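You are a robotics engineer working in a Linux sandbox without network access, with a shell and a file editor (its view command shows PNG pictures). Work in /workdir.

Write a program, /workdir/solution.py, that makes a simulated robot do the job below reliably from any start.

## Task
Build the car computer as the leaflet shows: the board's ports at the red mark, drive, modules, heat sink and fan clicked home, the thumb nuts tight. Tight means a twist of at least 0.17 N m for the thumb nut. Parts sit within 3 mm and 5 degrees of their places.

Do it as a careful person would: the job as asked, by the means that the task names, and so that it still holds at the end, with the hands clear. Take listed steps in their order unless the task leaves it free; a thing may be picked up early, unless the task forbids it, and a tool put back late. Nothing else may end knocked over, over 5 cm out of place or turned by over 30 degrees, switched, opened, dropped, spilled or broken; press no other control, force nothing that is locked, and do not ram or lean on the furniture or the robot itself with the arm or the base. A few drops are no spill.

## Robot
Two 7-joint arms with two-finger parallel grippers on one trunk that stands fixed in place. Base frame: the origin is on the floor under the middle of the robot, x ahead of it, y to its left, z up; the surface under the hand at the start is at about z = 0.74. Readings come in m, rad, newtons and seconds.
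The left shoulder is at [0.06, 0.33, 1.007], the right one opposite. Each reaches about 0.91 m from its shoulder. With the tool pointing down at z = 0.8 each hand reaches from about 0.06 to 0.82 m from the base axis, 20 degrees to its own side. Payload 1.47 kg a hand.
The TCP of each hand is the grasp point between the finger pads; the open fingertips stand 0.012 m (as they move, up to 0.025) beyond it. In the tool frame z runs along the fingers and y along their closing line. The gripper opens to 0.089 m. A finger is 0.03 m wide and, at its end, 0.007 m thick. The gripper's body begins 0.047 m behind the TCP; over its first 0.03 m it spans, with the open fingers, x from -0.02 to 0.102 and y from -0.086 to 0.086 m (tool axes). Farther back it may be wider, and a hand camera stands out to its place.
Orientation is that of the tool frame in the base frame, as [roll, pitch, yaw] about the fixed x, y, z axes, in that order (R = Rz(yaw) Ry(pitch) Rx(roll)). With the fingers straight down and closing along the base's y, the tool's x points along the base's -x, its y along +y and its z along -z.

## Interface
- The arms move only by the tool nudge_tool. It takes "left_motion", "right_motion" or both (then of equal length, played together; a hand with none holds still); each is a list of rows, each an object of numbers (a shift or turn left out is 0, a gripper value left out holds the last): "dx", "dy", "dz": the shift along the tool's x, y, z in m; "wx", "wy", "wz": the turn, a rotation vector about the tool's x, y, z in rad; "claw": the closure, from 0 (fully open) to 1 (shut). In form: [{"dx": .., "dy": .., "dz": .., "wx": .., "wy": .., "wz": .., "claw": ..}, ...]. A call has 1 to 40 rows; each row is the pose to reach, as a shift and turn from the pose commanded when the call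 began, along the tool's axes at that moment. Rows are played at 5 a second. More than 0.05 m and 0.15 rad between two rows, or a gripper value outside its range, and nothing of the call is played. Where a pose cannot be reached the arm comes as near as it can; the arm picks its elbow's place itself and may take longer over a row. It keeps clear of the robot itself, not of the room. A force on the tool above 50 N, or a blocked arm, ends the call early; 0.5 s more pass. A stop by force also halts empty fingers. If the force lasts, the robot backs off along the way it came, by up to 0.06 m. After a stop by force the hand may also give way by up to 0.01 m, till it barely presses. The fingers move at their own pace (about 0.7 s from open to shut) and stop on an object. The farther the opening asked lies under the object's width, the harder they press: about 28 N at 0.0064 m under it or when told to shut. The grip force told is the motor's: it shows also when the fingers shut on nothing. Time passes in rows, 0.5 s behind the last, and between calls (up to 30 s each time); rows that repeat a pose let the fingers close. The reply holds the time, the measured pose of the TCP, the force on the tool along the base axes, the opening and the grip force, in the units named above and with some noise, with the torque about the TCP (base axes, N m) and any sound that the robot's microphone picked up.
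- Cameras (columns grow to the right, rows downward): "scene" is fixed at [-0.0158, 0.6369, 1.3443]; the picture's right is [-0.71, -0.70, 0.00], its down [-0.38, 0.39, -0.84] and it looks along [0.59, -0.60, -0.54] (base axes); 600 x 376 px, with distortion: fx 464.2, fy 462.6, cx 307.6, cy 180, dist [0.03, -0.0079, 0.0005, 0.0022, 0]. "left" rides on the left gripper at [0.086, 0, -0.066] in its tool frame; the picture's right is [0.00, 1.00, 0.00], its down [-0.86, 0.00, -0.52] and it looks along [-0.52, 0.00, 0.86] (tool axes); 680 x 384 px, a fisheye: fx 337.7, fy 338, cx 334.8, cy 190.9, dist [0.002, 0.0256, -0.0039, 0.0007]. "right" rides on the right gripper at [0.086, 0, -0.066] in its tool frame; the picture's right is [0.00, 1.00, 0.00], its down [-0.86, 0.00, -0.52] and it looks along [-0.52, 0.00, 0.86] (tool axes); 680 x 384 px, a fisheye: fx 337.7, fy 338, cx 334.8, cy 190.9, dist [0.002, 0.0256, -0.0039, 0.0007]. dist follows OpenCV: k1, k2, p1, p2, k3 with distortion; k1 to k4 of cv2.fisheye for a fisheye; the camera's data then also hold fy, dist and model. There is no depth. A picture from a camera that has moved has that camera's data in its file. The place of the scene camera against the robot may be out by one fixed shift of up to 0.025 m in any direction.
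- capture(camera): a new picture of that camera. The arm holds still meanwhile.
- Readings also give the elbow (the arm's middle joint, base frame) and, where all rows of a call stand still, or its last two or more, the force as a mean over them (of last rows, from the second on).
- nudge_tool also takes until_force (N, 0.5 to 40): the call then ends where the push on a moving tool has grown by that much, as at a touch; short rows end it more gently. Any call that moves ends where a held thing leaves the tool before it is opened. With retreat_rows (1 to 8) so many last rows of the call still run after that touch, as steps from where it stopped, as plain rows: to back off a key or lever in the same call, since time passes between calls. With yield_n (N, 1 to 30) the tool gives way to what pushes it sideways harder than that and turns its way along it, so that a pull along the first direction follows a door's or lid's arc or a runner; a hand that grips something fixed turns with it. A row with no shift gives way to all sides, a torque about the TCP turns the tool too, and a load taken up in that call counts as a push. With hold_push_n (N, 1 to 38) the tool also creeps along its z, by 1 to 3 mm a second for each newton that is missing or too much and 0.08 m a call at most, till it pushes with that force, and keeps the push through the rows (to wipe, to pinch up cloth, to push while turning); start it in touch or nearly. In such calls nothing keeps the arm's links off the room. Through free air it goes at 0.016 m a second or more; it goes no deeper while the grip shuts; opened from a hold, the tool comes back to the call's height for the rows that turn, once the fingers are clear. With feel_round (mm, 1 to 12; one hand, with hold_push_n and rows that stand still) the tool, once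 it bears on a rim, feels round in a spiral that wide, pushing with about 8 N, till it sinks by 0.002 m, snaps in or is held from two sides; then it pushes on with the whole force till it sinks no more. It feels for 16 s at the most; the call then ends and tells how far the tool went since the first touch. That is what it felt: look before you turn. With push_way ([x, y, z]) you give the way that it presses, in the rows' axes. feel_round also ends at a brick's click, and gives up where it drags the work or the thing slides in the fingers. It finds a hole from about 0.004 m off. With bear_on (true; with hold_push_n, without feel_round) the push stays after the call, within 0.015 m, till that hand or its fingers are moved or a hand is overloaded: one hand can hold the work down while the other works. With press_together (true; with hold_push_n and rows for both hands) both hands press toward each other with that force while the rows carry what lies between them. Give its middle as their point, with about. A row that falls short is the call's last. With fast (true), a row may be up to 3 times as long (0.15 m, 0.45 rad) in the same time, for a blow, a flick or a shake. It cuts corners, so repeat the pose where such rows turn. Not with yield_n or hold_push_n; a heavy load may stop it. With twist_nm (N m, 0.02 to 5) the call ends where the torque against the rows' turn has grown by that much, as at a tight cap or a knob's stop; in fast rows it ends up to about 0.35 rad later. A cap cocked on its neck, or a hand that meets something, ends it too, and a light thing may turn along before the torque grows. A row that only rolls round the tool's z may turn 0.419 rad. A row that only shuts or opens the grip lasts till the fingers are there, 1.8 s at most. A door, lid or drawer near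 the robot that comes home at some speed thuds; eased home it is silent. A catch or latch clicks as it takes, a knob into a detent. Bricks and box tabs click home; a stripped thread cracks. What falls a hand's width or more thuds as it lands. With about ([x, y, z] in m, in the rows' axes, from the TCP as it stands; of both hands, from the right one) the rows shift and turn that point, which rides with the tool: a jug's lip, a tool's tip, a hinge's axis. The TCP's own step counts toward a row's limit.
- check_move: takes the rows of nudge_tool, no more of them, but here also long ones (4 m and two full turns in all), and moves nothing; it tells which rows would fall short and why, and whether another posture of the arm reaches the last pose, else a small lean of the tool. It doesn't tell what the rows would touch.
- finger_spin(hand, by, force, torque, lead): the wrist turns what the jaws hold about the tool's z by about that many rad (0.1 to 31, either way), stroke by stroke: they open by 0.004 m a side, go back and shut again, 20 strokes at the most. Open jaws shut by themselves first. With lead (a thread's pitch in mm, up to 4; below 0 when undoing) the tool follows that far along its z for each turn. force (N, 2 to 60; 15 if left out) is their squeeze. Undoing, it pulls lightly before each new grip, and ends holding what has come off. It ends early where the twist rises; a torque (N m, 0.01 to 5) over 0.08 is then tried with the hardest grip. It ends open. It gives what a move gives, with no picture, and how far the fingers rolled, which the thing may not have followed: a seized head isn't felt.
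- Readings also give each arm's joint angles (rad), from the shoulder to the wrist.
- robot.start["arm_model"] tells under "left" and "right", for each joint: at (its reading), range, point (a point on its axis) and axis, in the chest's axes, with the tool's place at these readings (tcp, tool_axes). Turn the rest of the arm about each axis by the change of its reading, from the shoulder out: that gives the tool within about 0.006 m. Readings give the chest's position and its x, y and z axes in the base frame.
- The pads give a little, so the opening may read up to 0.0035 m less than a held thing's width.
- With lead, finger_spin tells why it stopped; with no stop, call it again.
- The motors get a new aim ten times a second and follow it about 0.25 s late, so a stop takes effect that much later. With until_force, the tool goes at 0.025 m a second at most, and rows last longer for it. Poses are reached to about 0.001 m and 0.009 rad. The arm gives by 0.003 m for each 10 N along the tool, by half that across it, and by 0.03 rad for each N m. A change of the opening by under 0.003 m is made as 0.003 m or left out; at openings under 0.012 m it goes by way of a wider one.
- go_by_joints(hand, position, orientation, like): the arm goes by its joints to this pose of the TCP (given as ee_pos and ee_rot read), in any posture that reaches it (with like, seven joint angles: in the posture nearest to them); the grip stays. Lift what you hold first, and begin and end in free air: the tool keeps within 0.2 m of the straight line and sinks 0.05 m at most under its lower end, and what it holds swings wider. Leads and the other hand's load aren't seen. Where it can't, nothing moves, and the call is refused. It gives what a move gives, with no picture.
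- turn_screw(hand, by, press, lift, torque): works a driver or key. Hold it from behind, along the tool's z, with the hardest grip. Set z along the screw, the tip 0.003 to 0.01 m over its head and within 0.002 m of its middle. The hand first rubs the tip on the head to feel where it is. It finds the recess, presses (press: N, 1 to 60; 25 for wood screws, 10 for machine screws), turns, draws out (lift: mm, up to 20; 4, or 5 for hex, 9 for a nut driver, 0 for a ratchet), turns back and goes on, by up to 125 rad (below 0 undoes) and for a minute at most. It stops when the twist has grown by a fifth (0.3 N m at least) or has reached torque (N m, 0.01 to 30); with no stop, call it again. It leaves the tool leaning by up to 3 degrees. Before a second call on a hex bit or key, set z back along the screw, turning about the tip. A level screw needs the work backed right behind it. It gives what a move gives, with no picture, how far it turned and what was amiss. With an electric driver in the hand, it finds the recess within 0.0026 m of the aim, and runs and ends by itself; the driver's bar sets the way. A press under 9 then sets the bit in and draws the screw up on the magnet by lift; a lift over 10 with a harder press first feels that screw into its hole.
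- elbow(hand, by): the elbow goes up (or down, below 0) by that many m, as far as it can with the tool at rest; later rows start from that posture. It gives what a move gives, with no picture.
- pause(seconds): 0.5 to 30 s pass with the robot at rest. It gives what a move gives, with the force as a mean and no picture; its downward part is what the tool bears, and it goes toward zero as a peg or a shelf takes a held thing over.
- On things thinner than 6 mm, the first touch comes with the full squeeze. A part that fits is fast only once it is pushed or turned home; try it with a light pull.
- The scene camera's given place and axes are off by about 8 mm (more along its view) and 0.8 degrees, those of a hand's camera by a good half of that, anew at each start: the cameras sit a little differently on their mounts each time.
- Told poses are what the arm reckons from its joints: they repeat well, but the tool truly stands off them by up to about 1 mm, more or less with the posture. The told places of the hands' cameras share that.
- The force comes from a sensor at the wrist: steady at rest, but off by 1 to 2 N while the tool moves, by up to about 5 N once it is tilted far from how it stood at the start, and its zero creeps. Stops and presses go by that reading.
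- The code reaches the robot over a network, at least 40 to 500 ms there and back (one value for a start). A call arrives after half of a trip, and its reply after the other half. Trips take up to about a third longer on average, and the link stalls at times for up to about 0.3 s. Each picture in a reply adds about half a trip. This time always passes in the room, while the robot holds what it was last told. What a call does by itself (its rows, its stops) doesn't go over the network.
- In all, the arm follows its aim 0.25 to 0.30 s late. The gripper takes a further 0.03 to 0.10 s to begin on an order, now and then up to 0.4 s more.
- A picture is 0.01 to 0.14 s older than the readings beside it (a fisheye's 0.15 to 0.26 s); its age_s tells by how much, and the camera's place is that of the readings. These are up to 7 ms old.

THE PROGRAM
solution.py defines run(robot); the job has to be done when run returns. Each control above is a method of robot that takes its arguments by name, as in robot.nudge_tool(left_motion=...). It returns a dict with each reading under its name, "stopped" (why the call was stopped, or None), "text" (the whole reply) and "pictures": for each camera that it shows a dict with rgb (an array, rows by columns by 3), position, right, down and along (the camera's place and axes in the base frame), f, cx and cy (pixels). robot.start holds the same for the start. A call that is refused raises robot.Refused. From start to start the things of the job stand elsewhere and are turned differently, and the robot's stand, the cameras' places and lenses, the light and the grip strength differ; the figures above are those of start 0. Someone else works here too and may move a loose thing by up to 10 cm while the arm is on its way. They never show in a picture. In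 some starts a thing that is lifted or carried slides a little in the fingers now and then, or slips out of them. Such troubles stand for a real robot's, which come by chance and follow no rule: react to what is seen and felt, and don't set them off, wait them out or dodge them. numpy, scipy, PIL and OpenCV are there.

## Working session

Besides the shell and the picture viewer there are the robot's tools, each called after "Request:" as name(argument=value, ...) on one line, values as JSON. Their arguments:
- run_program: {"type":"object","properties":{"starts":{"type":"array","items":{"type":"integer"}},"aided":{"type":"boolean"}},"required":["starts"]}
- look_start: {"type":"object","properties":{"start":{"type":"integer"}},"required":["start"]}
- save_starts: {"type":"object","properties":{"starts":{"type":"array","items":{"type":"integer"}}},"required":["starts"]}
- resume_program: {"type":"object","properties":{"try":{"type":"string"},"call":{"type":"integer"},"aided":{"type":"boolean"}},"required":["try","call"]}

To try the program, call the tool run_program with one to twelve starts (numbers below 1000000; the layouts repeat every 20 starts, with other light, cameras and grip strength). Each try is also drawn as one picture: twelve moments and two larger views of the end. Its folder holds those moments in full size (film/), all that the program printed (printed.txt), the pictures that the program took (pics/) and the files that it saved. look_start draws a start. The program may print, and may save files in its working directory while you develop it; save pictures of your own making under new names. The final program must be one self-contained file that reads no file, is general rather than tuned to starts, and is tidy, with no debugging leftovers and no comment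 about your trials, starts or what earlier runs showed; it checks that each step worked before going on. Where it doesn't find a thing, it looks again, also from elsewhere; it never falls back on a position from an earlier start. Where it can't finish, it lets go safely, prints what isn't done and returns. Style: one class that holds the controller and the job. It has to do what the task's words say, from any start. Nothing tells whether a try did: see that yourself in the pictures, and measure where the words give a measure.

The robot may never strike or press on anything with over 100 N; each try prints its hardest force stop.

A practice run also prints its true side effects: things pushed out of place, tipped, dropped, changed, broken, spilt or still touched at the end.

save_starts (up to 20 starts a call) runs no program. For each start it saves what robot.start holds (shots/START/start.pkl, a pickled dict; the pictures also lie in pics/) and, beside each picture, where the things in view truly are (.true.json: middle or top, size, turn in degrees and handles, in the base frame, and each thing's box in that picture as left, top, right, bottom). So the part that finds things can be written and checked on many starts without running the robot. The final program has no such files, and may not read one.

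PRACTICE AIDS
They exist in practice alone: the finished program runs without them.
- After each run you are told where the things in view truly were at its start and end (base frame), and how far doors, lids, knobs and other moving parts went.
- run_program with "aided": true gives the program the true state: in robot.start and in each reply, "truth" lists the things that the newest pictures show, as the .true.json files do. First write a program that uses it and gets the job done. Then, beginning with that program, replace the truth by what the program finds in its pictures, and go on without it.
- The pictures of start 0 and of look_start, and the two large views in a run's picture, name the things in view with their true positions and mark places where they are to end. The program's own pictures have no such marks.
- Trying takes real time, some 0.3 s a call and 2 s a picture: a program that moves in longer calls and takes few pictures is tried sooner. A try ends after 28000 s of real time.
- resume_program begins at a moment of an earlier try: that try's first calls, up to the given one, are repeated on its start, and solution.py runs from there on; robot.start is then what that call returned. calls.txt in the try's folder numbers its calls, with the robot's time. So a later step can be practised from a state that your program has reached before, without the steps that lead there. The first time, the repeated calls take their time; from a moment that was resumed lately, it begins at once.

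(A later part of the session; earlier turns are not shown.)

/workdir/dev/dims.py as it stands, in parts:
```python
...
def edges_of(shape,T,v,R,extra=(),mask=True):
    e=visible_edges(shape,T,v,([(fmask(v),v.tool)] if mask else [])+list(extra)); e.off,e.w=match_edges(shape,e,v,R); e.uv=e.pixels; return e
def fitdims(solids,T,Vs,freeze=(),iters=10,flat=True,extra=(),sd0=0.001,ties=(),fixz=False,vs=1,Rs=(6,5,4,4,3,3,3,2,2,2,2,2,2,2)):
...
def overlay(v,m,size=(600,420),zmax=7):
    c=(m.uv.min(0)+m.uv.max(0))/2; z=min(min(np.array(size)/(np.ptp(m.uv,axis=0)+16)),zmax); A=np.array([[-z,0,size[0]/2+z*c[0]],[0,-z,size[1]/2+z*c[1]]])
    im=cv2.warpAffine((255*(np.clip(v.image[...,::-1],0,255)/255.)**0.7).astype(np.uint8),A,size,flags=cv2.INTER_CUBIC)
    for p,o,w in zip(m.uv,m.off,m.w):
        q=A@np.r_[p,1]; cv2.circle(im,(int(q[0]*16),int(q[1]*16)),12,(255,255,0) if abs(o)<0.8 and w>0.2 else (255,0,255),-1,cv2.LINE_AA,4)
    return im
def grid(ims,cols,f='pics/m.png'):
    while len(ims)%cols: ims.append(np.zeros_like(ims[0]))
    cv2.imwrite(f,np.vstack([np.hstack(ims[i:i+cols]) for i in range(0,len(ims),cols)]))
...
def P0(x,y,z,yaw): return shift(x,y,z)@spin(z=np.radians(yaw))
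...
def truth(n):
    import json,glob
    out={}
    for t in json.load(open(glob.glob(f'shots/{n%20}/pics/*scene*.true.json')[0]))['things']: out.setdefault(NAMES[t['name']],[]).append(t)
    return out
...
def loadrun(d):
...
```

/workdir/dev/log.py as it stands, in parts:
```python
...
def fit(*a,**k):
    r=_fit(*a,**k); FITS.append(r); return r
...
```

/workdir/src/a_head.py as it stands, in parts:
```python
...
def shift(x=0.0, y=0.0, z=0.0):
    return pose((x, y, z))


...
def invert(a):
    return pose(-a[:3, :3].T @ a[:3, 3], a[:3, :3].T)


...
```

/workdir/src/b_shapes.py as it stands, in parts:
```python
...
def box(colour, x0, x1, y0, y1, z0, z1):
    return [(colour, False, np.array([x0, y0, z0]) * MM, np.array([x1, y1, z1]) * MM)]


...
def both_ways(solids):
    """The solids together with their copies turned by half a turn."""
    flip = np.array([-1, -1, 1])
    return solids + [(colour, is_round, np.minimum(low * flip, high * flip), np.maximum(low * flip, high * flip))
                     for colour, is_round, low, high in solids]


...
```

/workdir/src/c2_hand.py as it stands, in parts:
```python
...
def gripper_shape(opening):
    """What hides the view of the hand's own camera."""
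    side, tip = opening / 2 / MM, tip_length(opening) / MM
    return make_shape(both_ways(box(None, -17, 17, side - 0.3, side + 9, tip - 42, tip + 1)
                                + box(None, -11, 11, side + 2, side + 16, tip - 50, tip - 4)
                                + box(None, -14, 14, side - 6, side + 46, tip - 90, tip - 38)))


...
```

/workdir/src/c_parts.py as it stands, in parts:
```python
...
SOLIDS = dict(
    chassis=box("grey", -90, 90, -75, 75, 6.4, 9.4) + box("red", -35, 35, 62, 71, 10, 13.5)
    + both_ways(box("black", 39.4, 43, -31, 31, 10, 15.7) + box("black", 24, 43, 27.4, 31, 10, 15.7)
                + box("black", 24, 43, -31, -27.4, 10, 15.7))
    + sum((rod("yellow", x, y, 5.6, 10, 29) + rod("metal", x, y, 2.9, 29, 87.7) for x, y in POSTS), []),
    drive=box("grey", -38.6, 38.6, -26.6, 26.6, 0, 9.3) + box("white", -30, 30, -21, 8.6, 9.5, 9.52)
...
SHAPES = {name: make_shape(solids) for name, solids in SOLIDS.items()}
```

View /workdir/pics/m.png

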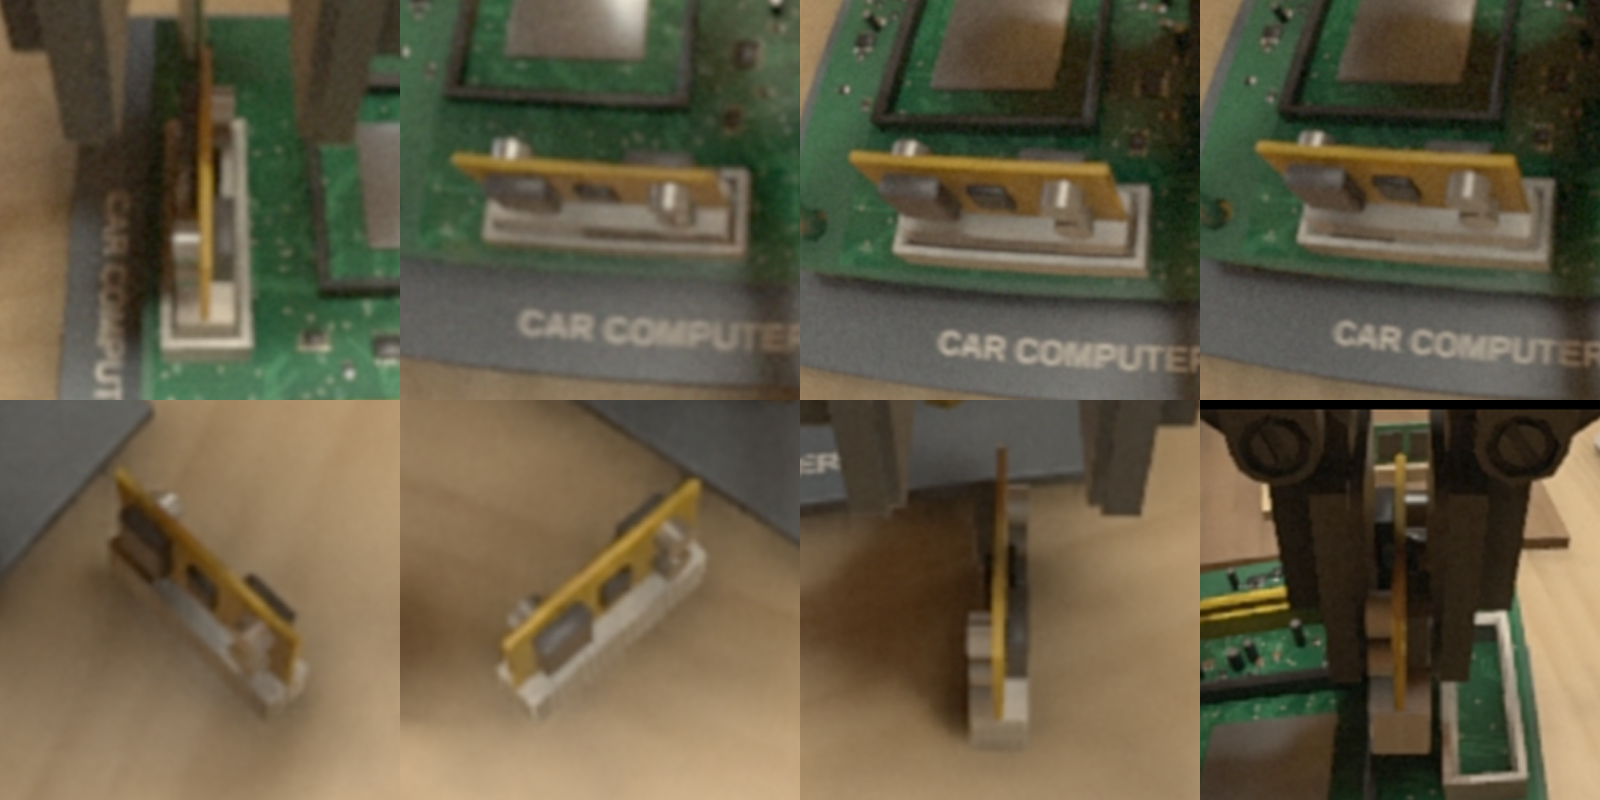

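```bash
cd /workdir && cat > /tmp/v.py <<'E'
exec(open('dev/dims.py').read())
import copy
V,_=loadrun('runs/011_start25'); W,_=loadrun('runs/011_start27')
def sol(h): return box("metal",-22,22,-5,5,0,h-.02)+box("white",-22,22,-5,5,h-.02,h)+box("yellow",-22,22,-.8,.8,h,33)+both_ways(box("grey",-17.5,-6.5,-4.8,-.8,17,28)+box("chip",-3.5,3.5,-2.3,-.8,18,25))
S=[]
for i in (32,36,37,42,40):
    v=copy.copy(W[i]); B=[p for k,p,h in v.meta['things'] if k=='board'][0]
    r=fit(SHAPES['board'],B,[v],[.002,.002,.002,.02,.02,.02],(6,4,3,2,2),[(SHAPES[k],p) for k,p,h in v.meta['things'] if k in('power','memory','chassis')]); print(r.match)
    v.tool=invert(r.pose)@v.tool; S.append(v)
ims=[]
for h in (8,):
    T,so,M=fitdims(sol(h),shift(-.005,-.044,.002),S,freeze=[(0,2)],extra=[(SHAPES['board'],np.eye(4))],fixz=True,Rs=(4,4,3,3,3,3,2,2,2,2))
    ims+=[overlay(v,m,(400,340)) for v,m in zip(S[:3],M)]
    P=[p for k,p,h in V[52].meta['things'] if k=='power'][0]; S2=[V[i] for i in (50,51,52)]
    T,so,M=fitdims(sol(h),P,S2,freeze=[(0,2)],fixz=True,Rs=(4,4,3,3,3,3,2,2,2,2))
    ims+=[overlay(v,m,(400,340)) for v,m in zip(S2,M)]
    for n,X in ((25,V),(27,W)):
        t=truth(n)['power'][0]; S3=[X[i] for i in (26,27,28)]; mat=[(SHAPES[k],p) for k,p,h in S3[0].meta['things'] if k=='left_mat']
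        T,so,M=fitdims(sol(h),P0(*t['centre'][:2],0.748,t['yaw']),S3,freeze=[(0,2)],fixz=True,flat=False,extra=mat,Rs=(4,4,3,3,3,3,2,2,2,2))
        ims+=[overlay(v,m,(400,340)) for v,m in zip(S3,M)]
grid(ims,3)
E
python3 /tmp/v.py
```

```text
0.7594019797012537
0.6584954819758536
0.6474408029075129
0.6842460441723092
0.6812598193255492
pose [ -5.09 -44.     2.  ] -0.94 tilt 0.0 rms 0.37
   metal box -21.7? 20.6 -5.3 5.7 0.0 8.0?
   white box -22.0? 22.0 -4.6 5.1 9.3? 9.3?
   yellow box -22.2? 22.1 -0.6 0.9 10.9? 32.6
   grey box -17.5? -6.9? -6.4 -0.7 16.6? 28.0?
   chip box -2.2? 3.9? -2.4 -0.4? 17.8? 25.2?
   grey box 6.6? 17.2? 0.8? 4.2? 17.0? 28.0?
   chip box -3.5? 3.5? 0.8? 2.7? 18.0? 25.0?
pose [671.69  96.72 740.24] 157.33 tilt 0.04 rms 0.38
   metal box -22.3? 21.6? -5.1 4.7 0.0 7.9?
   white box -21.9? 22.9? -4.1 5.4 8.6? 8.6?
   yellow box -22.0 21.3? -0.9 0.6 9.4? 33.6
   grey box -17.5? -6.5? -5.1 -1.0 16.7? 27.7?
   chip box -3.5? 3.7? -2.5? -0.8? 18.2? 25.0?
   grey box 6.6? 17.6? 0.8? 4.7 17.5? 28.6?
   chip box -3.8? 3.8? 0.8? 2.5? 18.0? 25.0?
pose [561.74 265.31 748.01] -93.43 tilt 1.86 rms 0.39
   metal box -22.3? 22.9? -5.2 5.6? 0.0 8.4?
   white box -21.3? 21.3? -4.9? 4.2 8.3? 8.3?
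   yellow box -22.4? 21.5? -1.1 -0.1 8.9? 34.5?
   grey box -17.0? -6.5? -5.2 -0.8? 16.9? 28.5?
   chip box -3.5? 3.5? -2.0? -0.8? 18.0? 24.9?
   grey box 6.5? 18.1? 1.4 6.2 17.1? 27.8?
   chip box -3.7? 2.9? 0.4? 2.3 18.4? 25.2?
pose [530.96 253.95 747.99] -89.23 tilt 1.28 rms 0.39
   metal box -22.8? 22.5? -5.4 5.6 -0.0 8.1?
   white box -22.0? 21.5? -5.2 4.6 8.9? 8.9?
   yellow box -21.1 21.8 -1.2 0.2 9.3? 34.1?
   grey box -17.6? -6.4? -5.0 -0.8? 17.0? 28.6?
   chip box -3.5? 3.5? -1.8? -0.8? 18.0? 25.0?
   grey box 6.7? 18.6? 1.3 5.8 16.5? 27.5?
   chip box -3.9? 2.8? 0.5 2.1 18.1? 25.2?
```

View /workdir/pics/m.png

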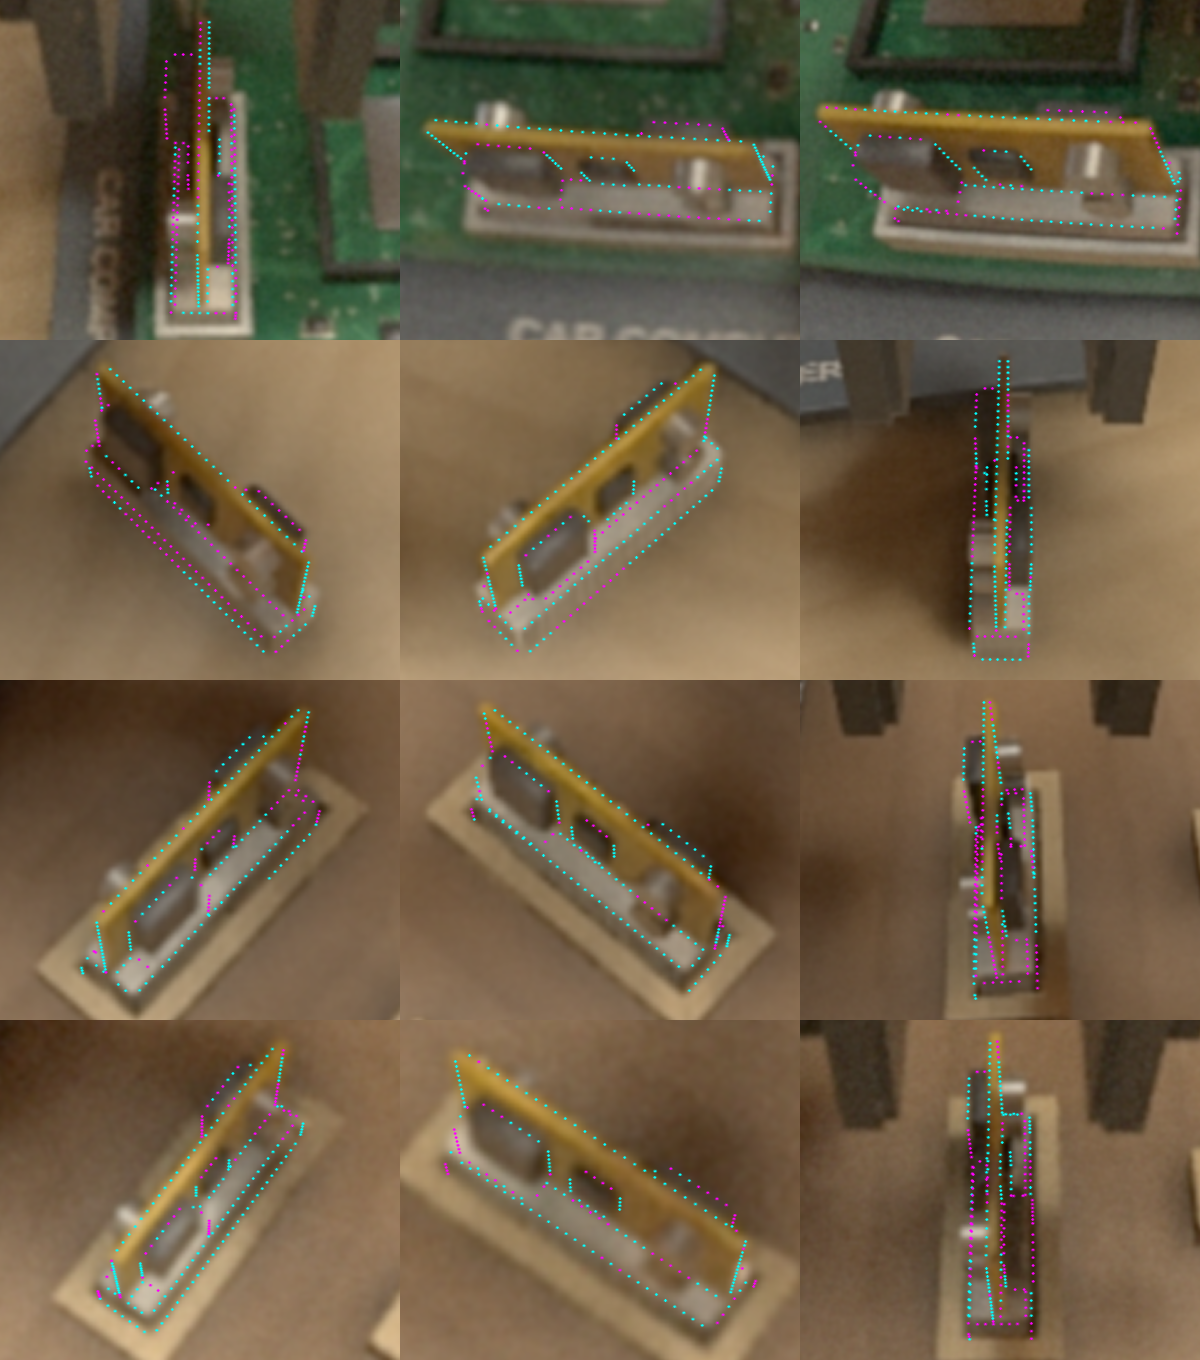

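```bash
cd /workdir && cat > /tmp/v.py <<'E'
exec(open('dev/dims.py').read())
W,_=loadrun('runs/011_start27'); ims=[]
print([(i,v.tag) for i,v in enumerate(W) if i>42])
t=truth(27)['memory'][0]; S3=[W[i] for i in (33,34,35)]; mat=[(SHAPES[k],p) for k,p,h in S3[0].meta['things'] if k=='left_mat']
T,so,M=fitdims(SOLIDS['memory'],P0(*t['centre'][:2],0.748,t['yaw']),S3,freeze=[(0,2)],fixz=True,flat=False,extra=mat,Rs=(4,4,3,3,3,3,2,2,2,2))
ims+=[overlay(v,m,(500,400)) for v,m in zip(S3,M)]
S=[W[i] for i in (62,63,67,68)]; P=[p for k,p,h in W[69].meta['things'] if k=='memory'][0]
T,so,M=fitdims(SOLIDS['memory'],P,S,freeze=[(0,2)],flat=False,Rs=(4,4,3,3,3,3,2,2,2,2))
ims+=[overlay(v,m,(500,400)) for v,m in zip(S[:2],M)]
v=W[36]; P=[p for k,p,h in v.meta['things'] if k=='memory'][0]; ims.append(overlay(v,edges_of(SHAPES['memory'],P,v,3,[(gripper_shape(v.opening),v.tool)],mask=False),(500,400),zmax=3))
grid(ims,3)
E
python3 /tmp/v.py
```

```text
[(43, 'put'), (44, 'survey'), (45, 'survey'), (46, 'survey'), (47, 'inspect memory'), (48, 'inspect memory'), (49, 'survey'), (50, 'survey'), (51, 'survey'), (52, 'inspect memory'), (53, 'inspect memory'), (54, 'survey'), (55, 'survey'), (56, 'survey'), (57, 'inspect memory'), (58, 'inspect memory'), (59, 'survey'), (60, 'survey'), (61, 'survey'), (62, 'inspect memory'), (63, 'inspect memory'), (64, 'survey'), (65, 'survey'), (66, 'survey'), (67, 'inspect memory'), (68, 'inspect memory'), (69, 'survey'), (70, 'survey'), (71, 'survey'), (72, 'inspect memory'), (73, 'inspect memory')]
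pose [607.96 258.46 747.99] -89.33 tilt 1.53 rms 0.38
   green box -0.9 0.7 -33.5? 33.1? 0.0 31.6?
   chip box -2.1 2.0 -30.4? -18.0? 7.9? 25.4?
   chip box -2.6 2.0 -14.2? -2.0? 8.3? 25.5?
   chip box -1.7? 2.3 2.5? 14.1? 8.1? 25.5?
   chip box -2.2 2.5 18.2? 30.3? 8.2? 25.3?
pose [346.31 324.57 743.82] -178.21 tilt 90.01 rms 0.21
   green box -0.5? 1.1? -33.5 33.5? -0.0 30.0
   chip box -2.2? 2.0? -29.7? -17.9? 8.4? 25.9
   chip box -2.2? 2.0? -13.8? -2.1? 8.2? 25.9
   chip box -2.2? 2.0? 2.2? 13.7? 8.3? 25.8
   chip box -2.0? 2.0? 18.2? 29.5? 8.3? 25.9
```

View /workdir/pics/m.png

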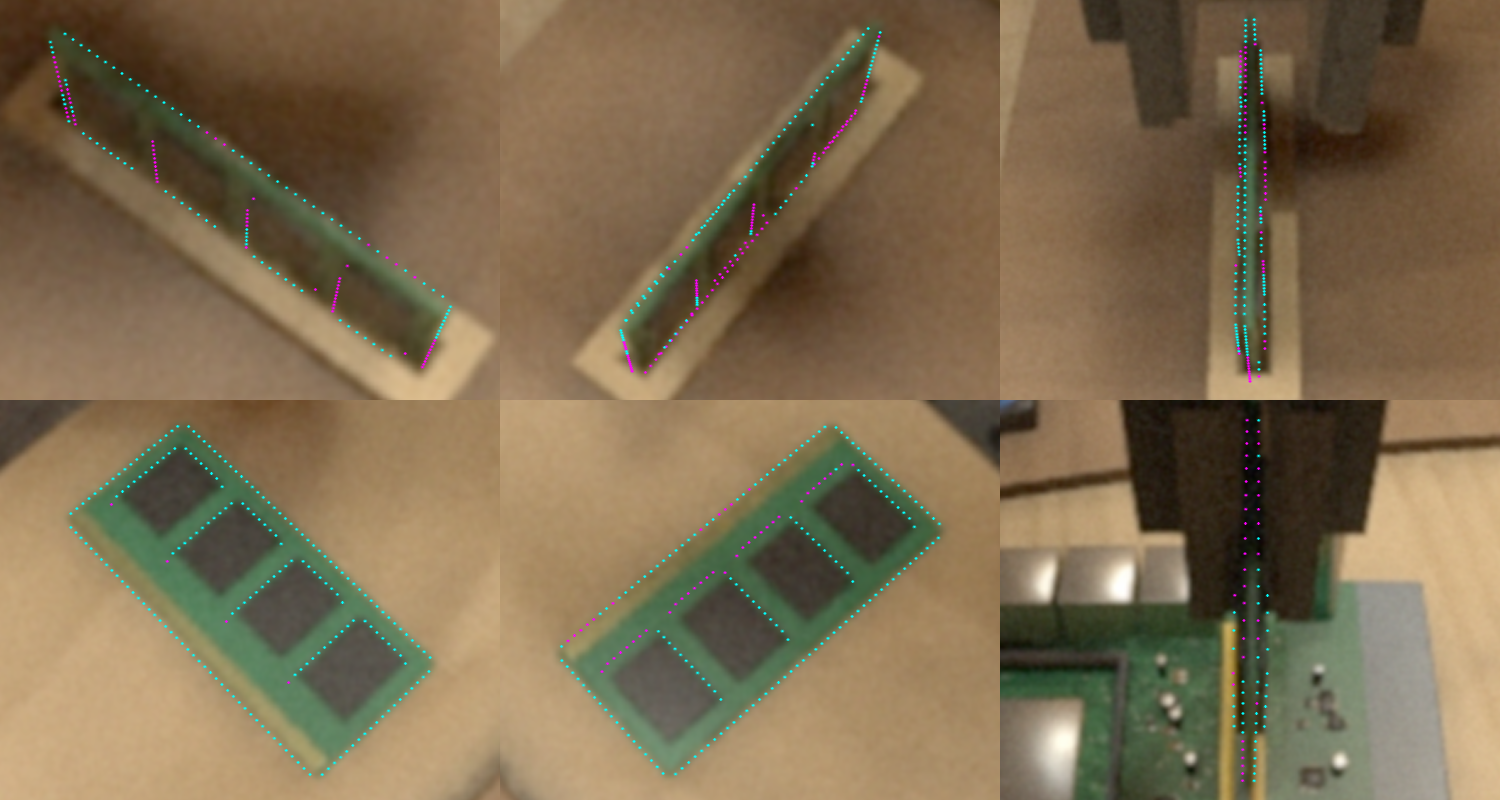

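```bash
cd /workdir && cat dev/exp1.py | head -45; cut -c1-210 runs/007_start5/printed.txt | head -90
```

```text
def run(robot):
    s=X(robot)
    try: main(s)
    finally: s.save()
def insert(s,h,kind,H,B,bkind,seat,above,width,force=25,others=()):
    goal=lambda z: B@seat@shift(z=z*MM)@invert(H)
    T=goal(above+5); s.go(h,shift(z=max(0.9-T[2,3],0.02))@T); v=s.shot(h,kind+' over')
    H=s.inhand(h,kind,H,v); B=s.base(bkind,B,v,[(SHAPES[kind],v.tool@H),*others])
    s.move(h,goal(above+5)); s.settle(h,goal(above+5)); v=s.shot(h,kind+' above')
    H=s.inhand(h,kind,H,v); B=s.base(bkind,B,v,[(SHAPES[kind],v.tool@H),*others])
    s.move(h,goal(above+2)); print('settle',s.settle(h,goal(above+2)))
    rep=lambda t: print('   ',t,'part vs seat',tw(invert(B@seat)@s.tool(h)@H))
    rep('start')
    s.move(h,goal(-2),0.002,until_force=5,say='down'); rep('touch')
    z=tw(invert(B@seat)@s.tool(h)@H)[2]
    if z>above-1.5:
        s.rows(h,[{}]*3,'feel',hold_push_n=8,feel_round=3); rep('felt')
        s.move(h,shift(z=-(tw(invert(B@seat)@s.tool(h)@H)[2]+2)*MM)@s.tool(h),0.002,until_force=5,say='down'); rep('touch')
    if force:
        for i in range(8):
            r=s.move(h,shift(z=-0.0015)@s.tool(h),say='push'); rep('push')
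            if r[h+'_force'][2]>force: break
        s.move(h,shift(z=0.0003*r[h+'_force'][2])@s.tool(h),say='ease'); rep('eased')
    v=s.shot(h,kind+' in'); H=s.inhand(h,kind,H,v)
    if force:
        s.move(h,shift(z=0.001)@s.tool(h),say='pull'); rep('pull')
    s.jaws(h,width+0.008,'open'); s.up(h,0.88); s.jaws(h,0.089); v=s.shot(h,kind+' done')
    r=fit(SHAPES[kind],B@seat,[v],[0.002,0.002,0.002,0.02,0.02,0.02],blockers=[(SHAPES[bkind],B),*others]); print(kind,'placed',tw(invert(B@seat)@r.pose),round(r.match,2),s.truth[kind])
    return r.pose
def main(s):
    s.go('right',shift(0.40,-0.30,1.0)@fingers_down(-0.5)); h='left'
    C=s.calibrate(h)
    def job(kind,grasps,width,B,bkind,seat,above,force=25,others=(),extra=0.012):
        P=s.tp(kind); grasps=sorted(grasps,key=lambda G:max(s.cost(h,P@G),s.cost(h,B@seat@G)))[:1]
        H,G=s.pick(h,kind,P,grasps,width,extra); return insert(s,h,kind,H,B,bkind,seat,above,width,force,others)
    job('drive',two(0,0,1,54),0.054,C,'chassis',shift(z=0.010),6)
    B=job('board',two(0,46,7.5,18),0.018,C,'chassis',shift(z=0.029),59,0,extra=0.008)
    o=[(SHAPES['chassis'],C)]
    job('power',two(0,0,9,10),0.010,B,'board',shift(-0.005,-0.044,0.002),7,others=o)
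    job('memory',two(0,0,10,4,np.pi/2),0.004,B,'board',shift(0.036,0,0.002),7,others=o)
    S=job('sink',two(0,0,6,46,np.pi/2),0.046,B,'board',shift(-0.018,0.003,0.003),4,others=o)
    job('fan',two(0,0,3.5,40,np.pi/2),0.040,S,'sink',shift(0,0,0.015),3,others=o)
    s.up(h,0.95); s.go(h,shift(0.40,0.38,1.0)@fingers_down(0.8))
calib left [-0.51 -0.12  0.47 -0.07  0.05  0.2 ] 0.87 [ 8.05 -0.92 -3.52]
drive seen [ 1.66 -0.05 -0.14  0.01 -0.05  0.41] 0.84 [0.28 0.24 0.3  2.79 2.37 1.84]
  [34] grip: p [500.3 436.  770.9] F [ 0.2  0.1 -0.2] M [-0.01  0.01  0.  ] w 53.9 g 28 left joints allow a turn about the tool's z of: [5.061, -2.443]
  [36] lift: p [501.  436.  791.4] F [-0.1 -0.1 -0.6] M [0.01 0.   0.  ] w 53.9 g 27 left joints allow a turn about the tool's z of: [5.061, -1.92]
drive in hand [-0.88 -0.47  1.23  0.72 -0.1   0.25] 0.7 236 [0.19 0.04 0.16 4.97 2.43 1.7 ]
chassis base [ 0.38 -0.29 -0.15 -0.07  0.01 -0.03] 0.85 551
drive in hand [-0.03 -0.05  0.07 -0.08 -0.13 -0.02] 0.58 236 [0.18 0.06 0.16 6.46 3.01 1.94]
chassis base [-0.01  0.46  0.04  0.09 -0.07  0.07] 0.77 505
settle 0
    start part vs seat [ 0.26  0.29  8.22  0.   -0.04 -0.1 ]
  [53] down: p [532.3  73.9 773.8] F [-0.2  0.1  0.8] M [0.01 0.01 0.  ] w 53.9 g 28 left joints allow a turn about the tool's z of: [2.443, -5.061] | stopped in row 6 (left hand): the force on the tool changed
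    touch part vs seat [-0.3  -0.43  1.72  0.   -0.04 -0.1 ]
  [54] push: p [532.3  73.9 773.7] F [-0.3  0.3  2.2] M [0.   0.06 0.  ] w 53.9 g 28 left joints allow a turn about the tool's z of: [2.443, -5.061]
    push part vs seat [-0.3  -0.41  1.62  0.06 -0.04 -0.1 ]
  [55] push: p [532.5  73.8 773.5] F [-1.7  1.1  6.3] M [0.08 0.16 0.02] w 53.9 g 28 left joints allow a turn about the tool's z of: [2.443, -5.061]
    push part vs seat [-0.31 -0.59  1.41  0.17 -0.15 -0.1 ]
  [56] push: p [532.5  73.9 773.5] F [-3.1  1.5  8.8] M [0.16 0.19 0.01] w 53.9 g 27 left joints allow a turn about the tool's z of: [2.443, -5.061]
    push part vs seat [-0.28 -0.52  1.42  0.29  0.02 -0.05]
  [57] push: p [532.5  73.9 773.4] F [-3.1  2.6 11.4] M [ 0.2   0.16 -0.01] w 53.9 g 28 left joints allow a turn about the tool's z of: [2.443, -5.061]
    push part vs seat [-0.28 -0.61  1.32  0.06  0.02 -0.04]
  [58] push: p [532.5  73.9 773.3] F [-5.9  3.2 14.2] M [0.18 0.18 0.  ] w 53.9 g 28 left joints allow a turn about the tool's z of: [2.443, -5.061]
    push part vs seat [-0.28 -0.57  1.22  0.18  0.02 -0.04]
  [59] push: p [532.5  74.1 773.4] F [-5.3  3.9 15.4] M [ 0.15  0.17 -0.02] w 53.9 g 28 left joints allow a turn about the tool's z of: [2.443, -5.061]
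    push part vs seat [-0.13 -0.55  1.32  0.12  0.13  0.01]
  [60] push: p [532.5  74.1 773.3] F [-8.9  5.1 20. ] M [0.12 0.2  0.  ] w 53.9 g 28 left joints allow a turn about the tool's z of: [2.443, -5.061]
    push part vs seat [-0.17 -0.59  1.23  0.    0.25  0.01]
  [61] push: p [532.3  74.4 772.3] F [-7.1  5.1 19.8] M [ 0.25  0.32 -0.02] w 53.9 g 28 left joints allow a turn about the tool's z of: [2.443, -5.061] | heard: snap
    push part vs seat [ 0.17 -0.27  0.22  0.18  0.02 -0.04]
  [62] ease: p [532.3  74.4 772.3] F [-3.6  1.8  9.9] M [0.22 0.21 0.01] w 53.9 g 28 left joints allow a turn about the tool's z of: [2.443, -5.061]
    eased part vs seat [ 0.17 -0.22  0.22  0.29  0.02 -0.05]
drive in hand [ 0.2   0.04  0.14  0.33 -0.4   0.09] 0.58 236 [0.19 0.06 0.16 7.06 3.16 1.75]
  [64] pull: p [532.3  74.4 772.3] F [-3.   1.5  8.6] M [0.19 0.2  0.01] w 53.9 g 28 left joints allow a turn about the tool's z of: [2.443, -5.061]
    pull part vs seat [ 0.36 -0.19  0.36  0.62 -0.39  0.04]
  [66] open: p [532.2  74.4 772.2] F [-0.3  0.1 -0.1] M [-0.01 -0.03  0.  ] w 62.1 g 0 left joints allow a turn about the tool's z of: [2.443, -5.061]
drive placed [ 0.79 -0.13 -1.51  0.68 -0.52 -0.15] 0.78 [{'name': 'disk drive', 'centre': [0.532, 0.073, 0.754], 'size': [0.078, 0.054, 0.01], 'yaw': 78.0, 'tilt': 0, 'foot_top_z': [0.749, 0.759]}]
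board seen [ 1.11  0.19  0.98  0.05 -0.02  0.31] 0.77 [0.24 0.24 0.23 1.65 1.51 1.18]
  [93] grip: p [679.1 386.9 791.2] F [1.  0.4 3.4] M [ 0.02 -0.04 -0.01] w 18.0 g 28 left joints allow a turn about the tool's z of: [4.887, -2.094]
  [95] lift: p [678.5 387.  808.9] F [-0.3  0.2 -1.1] M [-0.05 -0.07  0.  ] w 18.0 g 28 left joints allow a turn about the tool's z of: [4.887, -2.094]
board in hand [ 0.37 -0.04  0.32 -0.18 -0.07  0.1 ] 0.74 504 [0.06 0.05 0.08 1.81 1.43 0.99]
chassis base [-0.02 -0.16 -0.54  0.   -0.01  0.11] 0.78 391
board in hand [ 0.06  0.03 -0.03  0.01 -0.03  0.1 ] 0.74 500 [0.07 0.05 0.09 1.79 1.41 1.  ]
chassis base [ 0.42  0.   -0.02 -0.01  0.01 -0.17] 0.67 281
settle 4
    start part vs seat [-0.27  0.12 61.33  0.14 -0.05  0.09]
  [113] down: p [487.6  82.  847.3] F [-0.3  0.1  0.7] M [0.1  0.01 0.01] w 18.0 g 28 left joints allow a turn about the tool's z of: [1.92, -5.061] | stopped in row 11 (left hand): the force on the tool change
    touch part vs seat [-0.08 -0.85 45.79 -0.44  0.06  0.09]
board in hand [ 0.12 -0.   -0.08 -0.05 -0.05  0.04] 0.71 500 [0.06 0.05 0.09 1.88 1.48 1.  ]
  [115] open: p [487.7  82.1 847.2] F [-0.1  0.1 -0.2] M [-0.02 -0.02 -0.01] w 25.5 g 0 left joints allow a turn about the tool's z of: [1.92, -5.061]
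board placed [ 0.44  0.35  1.38 -0.23 -0.12  0.1 ] 0.71 [{'name': 'main board', 'centre': [0.532, 0.073, 0.778], 'size': [0.132, 0.112, 0.018], 'yaw': 78.0, 'tilt': 0, 'foot_top_z': [0.769, 0.787]}]
power seen [-2.56 -0.28  0.18  0.06  0.01  0.29] 0.67 [0.46 0.25 0.86 2.63 2.99 3.22]
  [142] grip: p [563.  268.2 781.4] F [-0.3 -0.1 -0.1] M [ 0.01 -0.04  0.  ] w 9.9 g 28 left joints allow a turn about the tool's z of: [5.411, -2.094]
  [143] lift: p [562.7 268.2 801.6] F [-0.1  0.  -0.7] M [-0.01 -0.01  0.  ] w 9.9 g 28 left joints allow a turn about the tool's z of: [5.411, -2.094]
power in hand [-0.29 -0.32 -0.09 -0.71 -0.48  0.38] 0.4 58 [ 0.64  0.2   0.44  7.68 20.69  4.59]
board base [-0.72  0.21  0.33  0.02  0.02  0.02] 0.77 647
power in hand [ 0.81  0.21  0.03  0.54  0.55 -0.36] 0.55 58 [ 0.52  0.17  0.46  7.08 25.26  5.49]
board base [-0.01 -0.14  0.08  0.01 -0.02 -0.15] 0.75 480
settle 4
    start part vs seat [ 0.23 -0.63  9.33  0.12 -0.24 -0.13]
  [165] down: p [574.2  56.7 811.4] F [-0.1  0.2  0.1] M [-0.02 -0.05  0.  ] w 9.9 g 28 left joints allow a turn about the tool's z of: [2.269, -4.887] | stopped in row 5 (left hand): the force on the tool chan
    touch part vs seat [-0.5  -1.07  5.23  0.12 -0.24 -0.13]
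  [166] push: p [574.2  56.7 811.4] F [-0.9  0.5  2.1] M [ 0.02 -0.06  0.02] w 9.9 g 28 left joints allow a turn about the tool's z of: [2.269, -4.887]
    push part vs seat [-0.5  -1.07  5.23  0.12 -0.24 -0.13]
  [167] push: p [574.2  56.6 811.4] F [-1.4 -0.2  4.8] M [ 0.09 -0.04  0.03] w 9.9 g 28 left joints allow a turn about the tool's z of: [2.269, -4.887]
    push part vs seat [-0.53 -1.09  5.23  0.12 -0.36 -0.13]
  [168] push: p [574.2  56.6 811.3] F [-2.2  0.1  6.7] M [ 0.15 -0.01  0.05] w 9.9 g 27 left joints allow a turn about the tool's z of: [2.269, -4.887]
    push part vs seat [-0.53 -1.09  5.13  0.12 -0.36 -0.13]
  [169] push: p [574.2  56.6 811.3] F [-1.8  0.7  9.2] M [ 0.17 -0.06  0.03] w 9.9 g 28 left joints allow a turn about the tool's z of: [2.269, -4.887]
    push part vs seat [-0.49 -1.32  5.13 -0.28 -0.42 -0.02]
  [170] push: p [574.2  56.6 811.3] F [-4.   0.9 11.6] M [0.29 0.08 0.06] w 9.9 g 28 left joints allow a turn about the tool's z of: [2.269, -4.887]
    push part vs seat [-0.49 -1.25  5.13 -0.17 -0.42 -0.02]
  [171] push: p [574.2  56.6 811.3] F [-4.2  1.9 14.6] M [0.31 0.08 0.03] w 9.9 g 27 left joints allow a turn about the tool's z of: [2.269, -4.887]
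    push part vs seat [-0.49 -1.39  5.13 -0.4  -0.42 -0.02]
  [172] push: p [574.8  56.5 811.2] F [-5.3  2.6 16.1] M [0.24 0.11 0.01] w 9.9 g 28 left joints allow a turn about the tool's z of: [2.269, -4.887]
    push part vs seat [-0.5  -1.93  5.03 -0.28 -0.36 -0.13]
  [173] push: p [575.   56.4 811.2] F [-6.6  3.2 19.2] M [0.29 0.12 0.02] w 9.9 g 28 left joints allow a turn about the tool's z of: [2.269, -4.887]
    push part vs seat [-0.56 -2.21  5.03 -0.4  -0.36 -0.02]
  [174] ease: p [575.   56.3 811.2] F [-1.7  0.6  9.3] M [ 0.22 -0.02  0.  ] w 9.9 g 28 left joints allow a turn about the tool's z of: [2.269, -4.887]
    eased part vs seat [-0.66 -2.23  5.03 -0.4  -0.36 -0.14]
power in hand [ 0.85 -0.49  0.14 -0.75  0.68  0.57] 0.51 65 [ 0.5   0.14  0.43  5.66 19.2   4.73]
  [176] pull: p [575.   56.3 811.2] F [-0.6  0.1  7.3] M [ 0.18 -0.04  0.01] w 9.9 g 28 left joints allow a turn about the tool's z of: [2.269, -4.887]
    pull part vs seat [ 0.19 -2.73  5.18 -1.15  0.32  0.43]
  [178] open: p [574.6  56.6 811.1] F [-0.3  0.1 -0.3] M [-0.03 -0.06  0.  ] w 18.0 g 0 left joints allow a turn about the tool's z of: [2.269, -4.887]
power placed [-0.23 -0.44  0.25  1.13  0.    0.74] 0.48 [{'name': 'power module', 'centre': [0.574, 0.059, 0.791], 'size': [0.044, 0.01, 0.033], 'yaw': 78.0, 'tilt': 9, 'foot_top_z': [0.771, 0.811]}]
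memory seen [ 0.2   2.53  0.03 -0.    0.    0.43] 0.52 [0.25 2.43 0.99 3.   2.89 2.42]
  [204] grip: p [642.9 264.4 782.2] F [-0.4 -0.1  0. ] M [-0.01 -0.05  0.  ] w 3.5 g 26 left joints allow a turn about the tool's z of: [3.665, -3.491]
  [205] lift: p [642.2 264.6 802.9] F [-0.3  0.  -0.5] M [ 0.   -0.06 -0.01] w 3.5 g 25 left joints allow a turn about the tool's z of: [3.665, -3.491]
memory in hand [ 0.11 -0.22 -0.02  0.11  0.94  0.68] 0.35 83 [ 0.25  0.98  0.5  29.64  7.14  5.83]
board base [-1.13 -1.36 -0.12 -0.   -0.02  0.13] 0.74 729
memory in hand [ 0.32  0.12 -0.01 -0.24 -2.04 -0.12] 0.32 54 [ 0.28  0.98  0.5  29.05  8.12  9.14]
board base [-0.09  0.22  0.35  0.03 -0.02  0.09] 0.7 573
```

```bash
cd /workdir && cut -c1-200 runs/009_start5/printed.txt | head -120
```

```text
calib [-0.46  0.32 30.24  0.05  0.1  -0.84] 0.8167195010916738 [-9.02 -2.53 10.2 ]
spacer seen [ 0.23 -0.38 -0.22 -0.02 -0.09 -0.  ] 0.96 [0.41 0.25 0.61 2.33 2.79 0.01]
  [431] grip: p [515.6 -75.4 794.8] F [ 0.5 -0.6  0.4] M [ 0.1   0.09 -0.01] w 13.3 g 28 
  [432] lift: p [515.6 -75.7 814.7] F [ 0.3 -0.5  0.4] M [ 0.09  0.06 -0.01] w 13.3 g 27 
spacer in hand [ 0.99 -0.18 -0.05  0.19  0.08  0.  ] 0.64 41 [0.31 0.1  0.38 5.62 9.54 0.01]
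chassis base [-0.64  0.59  0.1   0.05 -0.03 -0.03] 0.89 261
    start [ 0.16 -0.02 59.86  0.03  0.12  0.08]
  [448] enter: p [561.7   9.  865.9] F [ 1.  -1.1  0.7] M [0.02 0.02 0.  ] w 13.3 g 27 
    touch [ 0.05  0.4  48.36  0.03  0.    0.08]
  [449] down: p [562.    8.7 859.8] F [ 0.5 -0.3  0.8] M [0.04 0.02 0.  ] w 13.3 g 29 stopped in row 5 (right hand): TOUCH
    down [ 0.37  0.52 42.26  0.03  0.12  0.08]
  [450] open: p [562.    8.6 859.7] F [ 0.2 -0.2  0.7] M [0.05 0.04 0.  ] w 21.2 g 0 
spacer seen [ 0.58 -0.47 -0.95  0.01 -0.09  0.  ] 0.96 [0.39 0.25 0.59 2.3  2.74 0.01]
  [472] grip: p [ 567.3 -155.2  794.2] F [ 0.3 -0.3  0.8] M [0.06 0.04 0.  ] w 13.3 g 28 
  [474] lift: p [ 567.2 -154.9  814.6] F [ 0.2 -0.6  0.8] M [0.1  0.03 0.  ] w 13.3 g 28 
spacer in hand [ 0.89 -0.18  0.24 -0.27  0.4   0.  ] 0.71 40 [0.33 0.13 0.41 5.57 9.76 0.01]
chassis base [ 0.6  -0.1   0.02 -0.02 -0.01  0.01] 0.74 286
    start [-0.17 -0.59 58.66 -0.25  0.14  0.26]
  [491] enter: p [473.3  28.5 874.2] F [ 0.2 -0.3  0.9] M [0.07 0.02 0.  ] w 13.3 g 28 stopped in row 4 (right hand): TOUCH
    touch [-0.97 -0.62 56.96 -0.19  0.26  0.09]
  [492] down: p [473.9  29.  874.2] F [ 0.2 -0.6  1.2] M [0.07 0.06 0.  ] w 13.3 g 28 stopped in row 3 (right hand): TOUCH
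    down [-1.75 -0.63 56.95 -0.19  0.26  0.09]
  [494] open: p [473.9  29.1 874.2] F [ 0.3 -0.4  0.6] M [0.08 0.05 0.01] w 21.2 g 0 
spacer seen [ 0.38 -0.25 -0.73  0.   -0.08 -0.  ] 0.94 [0.39 0.25 0.59 2.31 2.75 0.01]
  [511] grip: p [ 529.5 -200.9  794. ] F [ 0.1 -0.4  0.7] M [0.07 0.02 0.01] w 13.6 g 28 
  [512] lift: p [ 529.1 -201.   813.6] F [ 0.1 -0.2  0.6] M [0.05 0.01 0.  ] w 13.6 g 28 
spacer in hand [ 0.55 -0.13  0.47  0.14  0.38  0.  ] 0.64 43 [0.3  0.11 0.39 6.14 9.24 0.01]
chassis base [ 0.04 -0.65 -0.15 -0.   -0.01  0.1 ] 0.83 317
    start [-0.22 -0.23 58.33  0.1   0.13 -0.01]
  [531] enter: p [586.4 117.6 872.6] F [ 0.3 -0.4  0.7] M [0.06 0.06 0.  ] w 13.6 g 28 stopped in row 5 (right hand): TOUCH
    touch [ 0.34  0.61 55.73  0.1   0.13 -0.01]
  [533] down: p [586.4 117.8 858.8] F [ 0.3 -0.4  0.7] M [0.07 0.05 0.01] w 13.6 g 28 stopped in row 7 (right hand): TOUCH
    down [ 0.44  0.46 41.93  0.1  -0.1  -0.01]
  [534] open: p [586.4 117.8 858.8] F [ 0.2 -0.3  0.4] M [0.06 0.04 0.01] w 20.9 g 0 
spacer seen [ 0.55 -0.24 -1.01 -0.01 -0.07  0.  ] 0.95 [0.39 0.25 0.59 2.32 2.73 0.01]
  [553] grip: p [ 553.6 -238.5  793.8] F [ 0.4 -0.5  0.3] M [0.09 0.06 0.01] w 13.9 g 28 
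  [555] lift: p [ 553.1 -238.7  814.6] F [ 0.1 -0.5  0.4] M [0.1  0.02 0.01] w 13.9 g 28 
spacer in hand [ 0.86  0.3   0.27  0.41  0.35 -0.  ] 0.66 47 [ 0.31  0.11  0.38  4.92 10.    0.01]
chassis base [ 0.16  0.37  0.09  0.02 -0.    0.01] 0.76 380
    start [-0.09 -0.02 59.   -0.11 -0.01  0.02]
  [568] enter: p [495.6 137.1 866.3] F [ 1.7 -1.3  0.7] M [0.04 0.02 0.01] w 13.9 g 28 
    touch [ 0.78  0.21 49.2  -0.11 -0.07  0.02]
  [569] down: p [495.6 137.  858.8] F [ 1.2 -1.6  1.5] M [0.06 0.03 0.  ] w 13.9 g 27 stopped in row 5 (right hand): TOUCH
    down [ 0.88  0.19 41.7  -0.05 -0.07  0.19]
  [570] open: p [495.5 137.  858.6] F [ 0.5 -0.7  0.2] M [0.12 0.1  0.  ] w 20.9 g 0 
cover seen [ 0.37 -0.06  1.55  0.24 -0.16  0.55] 0.8 [0.24 0.24 0.23 1.7  1.49 1.19]
  [590] grip: p [ 662.  -153.7  789.4] F [-0.1 -0.4  0.2] M [0.08 0.   0.02] w 11.9 g 28 
  [592] lift: p [ 661.5 -153.9  808.9] F [ 0.2 -0.5 -1.2] M [0.09 0.03 0.  ] w 11.9 g 28 
cover in hand [-0.22 -0.13  0.34 -0.13  0.02  0.18] 0.75 220 [0.06 0.05 0.08 1.53 1.97 0.98]
chassis base [-0.31  0.06 -0.07  0.02 -0.02 -0.03] 0.49 361
    start [-0.49  0.53 17.08 -0.12  0.32 -0.33]
  [606] enter: p [529.   72.2 850.1] F [ 0.  -0.8 -0.9] M [0.14 0.   0.  ] w 11.9 g 28 
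    touch [-0.07 -0.34  7.18  0.06 -0.14  0.18]
  [608] down: p [529.3  72.7 845.2] F [-0.3 -1.7  5.4] M [0.08 0.09 0.07] w 11.9 g 28 
    down [ 0.56 -0.56  2.27 -0.   -0.31 -0.16]
  [609] open: p [529.1  72.6 845.1] F [ 0.  -0.6  0.2] M [0.12 0.01 0.01] w 21.2 g 0 
nut seen [ 0.2  -0.21 -0.46  0.01 -0.01 -0.  ] 0.91 [0.38 0.25 0.58 2.98 2.99 0.01]
  [631] grip: p [444.5 -68.  776.4] F [ 0.  -0.4  0.1] M [0.07 0.02 0.  ] w 24.9 g 27 
  [632] lift: p [444.1 -68.2 796.1] F [-0.2 -0.4 -0.5] M [ 0.08 -0.02 -0.01] w 24.9 g 28 
nut in hand [ 0.69 -0.28  0.44 -0.45 -0.84  0.  ] 0.76 48 [ 0.4   0.23  0.31 19.26 14.39  0.01]
chassis base [-0.24  0.23 -0.28 -0.    0.01 -0.06] 0.62 250
    start [-0.07  0.33 14.25 -0.15  0.18  0.12]
  [646] enter: p [561.8   7.3 850.9] F [ 0.3 -0.6  0.1] M [0.11 0.02 0.  ] w 24.9 g 28 stopped in row 5 (right hand): TOUCH
    touch [ 0.89  0.2   7.46  0.25 -0.22  0.11]
  [648] hold: p [561.8   7.3 850.9] F [-1.3 -1.8  3.6] M [0.1  0.06 0.  ] w 24.9 g 28 
    held [ 0.83  0.2   7.46  0.25 -0.11  0.11]
  [668] spin: p [562.4   8.1 849.4] F [ 0.  -0.9 -0.4] M [0.14 0.   0.01] w 37.7 g 0 fingers rolled: 6.283 | strokes: 3
    spun [  -1.04    0.52    5.96   -1.52    2.26 -179.89]
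[{'name': 'thumb nut', 'centre': [0.563, 0.008, 0.829], 'size': [0.025, 0.025, 0.015], 'yaw': 121.0, 'tilt': 0, 'foot_top_z': [0.822, 0.837]}, {'name': 'thumb nut', 'centre': [0.472, -0.149, 0.755], '
  [730] spin: p [561.9   7.2 845.7] F [ 0.1 -1.2 -0.7] M [0.19 0.02 0.01] w 37.1 g 0 fingers rolled: 16.057 | strokes: 6
    spun [  0.36   0.81   2.26   0.6   -2.26 160.2 ]
[{'name': 'thumb nut', 'centre': [0.563, 0.008, 0.827], 'size': [0.025, 0.025, 0.015], 'yaw': -72.0, 'tilt': 0, 'foot_top_z': [0.819, 0.834]}, {'name': 'thumb nut', 'centre': [0.472, -0.149, 0.755], '
  [791] spin: p [562.2   7.2 843. ] F [ 0.  -1.2 -0.3] M [ 0.18  0.   -0.01] w 36.0 g 0 fingers rolled: 15.708 | strokes: 6
    spun [  0.23   0.9   -0.44   0.42  -1.82 159.69]
[{'name': 'thumb nut', 'centre': [0.563, 0.007, 0.824], 'size': [0.025, 0.025, 0.015], 'yaw': 109.0, 'tilt': 0, 'foot_top_z': [0.817, 0.832]}, {'name': 'thumb nut', 'centre': [0.472, -0.149, 0.755], '
  [816] spin: p [562.6   7.5 842.8] F [-0.1 -0.8 -0.1] M [0.14 0.   0.  ] w 36.0 g 0 fingers rolled: 1.466 | strokes: 3 | stopped: the twist at the wrist rose to the torque asked for
    spun [  -0.13    0.55   -0.65    0.02    0.85 -123.98]
[{'name': 'thumb nut', 'centre': [0.563, 0.007, 0.824], 'size': [0.025, 0.025, 0.015], 'yaw': 6.0, 'tilt': 0, 'foot_top_z': [0.817, 0.832]}, {'name': 'thumb nut', 'centre': [0.472, -0.149, 0.755], 'si
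nut seen [ 0.1  -0.37 -0.4   0.   -0.    0.  ] 0.9 [0.38 0.25 0.57 2.98 2.98 0.01]
  [833] grip: p [ 472.2 -148.7  776.6] F [ 0.  -1.  -0.1] M [ 0.15 -0.01  0.01] w 24.9 g 28 
  [834] lift: p [ 471.8 -148.9  796.7] F [ 0.  -0.8 -0.7] M [0.14 0.   0.01] w 24.9 g 28 
nut in hand [ 0.74  0.26  0.47  0.27 -0.77 -0.  ] 0.71 49 [ 0.41  0.23  0.32 18.59 13.58  0.01]
chassis base [-0.19 -0.52  0.4  -0.    0.   -0.01] 0.52 268
    start [-0.13  0.01 14.23 -0.01  0.15  0.01]
  [848] enter: p [473.1  26.8 855.7] F [-0.5 -1.2 -0.1] M [0.12 0.02 0.01] w 24.9 g 28 stopped in row 4 (right hand): TOUCH
    touch [ 0.02 -0.1  11.83  0.1   0.09  0.13]
  [850] hold: p [472.9  26.5 852.5] F [ 0.  -0.8 -0.7] M [ 0.14 -0.01  0.01] w 24.9 g 28 
    held [ 0.39 -0.08  8.63  0.1   0.09  0.13]
  [870] spin: p [472.5  26.4 850.7] F [-0.2 -0.7 -0.3] M [ 0.13 -0.02  0.01] w 37.7 g 0 fingers rolled: 6.283 | strokes: 3
    spun [  -1.35   -0.31    6.85   -1.57   -1.16 -179.71]
[{'name': 'thumb nut', 'centre': [0.562, 0.007, 0.824], 'size': [0.025, 0.025, 0.015], 'yaw': 5.0, 'tilt': 0, 'foot_top_z': [0.817, 0.832]}, {'name': 'thumb nut', 'centre': [0.473, 0.027, 0.829], 'siz
  [931] spin: p [471.6  26.1 848.4] F [-0.5 -0.9 -0.2] M [ 0.16 -0.08  0.02] w 37.7 g 0 fingers rolled: 16.057 | strokes: 6
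    spun [ -0.57  -0.16   4.56   1.71  -0.21 166.17]
[{'name': 'thumb nut', 'centre': [0.562, 0.007, 0.824], 'size': [0.025, 0.025, 0.015], 'yaw': 5.0, 'tilt': 0, 'foot_top_z': [0.817, 0.832]}, {'name': 'thumb nut', 'centre': [0.472, 0.027, 0.827], 'siz
  [993] spin: p [471.   25.5 846.3] F [ 0.  -0.9 -0.7] M [0.15 0.   0.01] w 37.7 g 0 fingers rolled: 15.359 | strokes: 6
    spun [   0.28   -0.49    2.46   -1.39    0.72 -174.27]
[{'name': 'thumb nut', 'centre': [0.562, 0.007, 0.824], 'size': [0.025, 0.025, 0.015], 'yaw': 5.0, 'tilt': 0, 'foot_top_z': [0.817, 0.832]}, {'name': 'thumb nut', 'centre': [0.472, 0.026, 0.824], 'siz
  [1019] spin: p [471.8  26.  845.5] F [-0.1 -1.  -0.7] M [ 0.16 -0.03  0.01] w 36.8 g 0 fingers rolled: 2.077 | strokes: 3 | stopped: the twist at the wrist rose to the torque asked for
    spun [   0.24   -0.85    1.63    0.47    0.73 -104.2 ]
[{'name': 'thumb nut', 'centre': [0.562, 0.007, 0.824], 'size': [0.025, 0.025, 0.015], 'yaw': 5.0, 'tilt': 0, 'foot_top_z': [0.817, 0.832]}, {'name': 'thumb nut', 'centre': [0.472, 0.026, 0.824], 'siz
```

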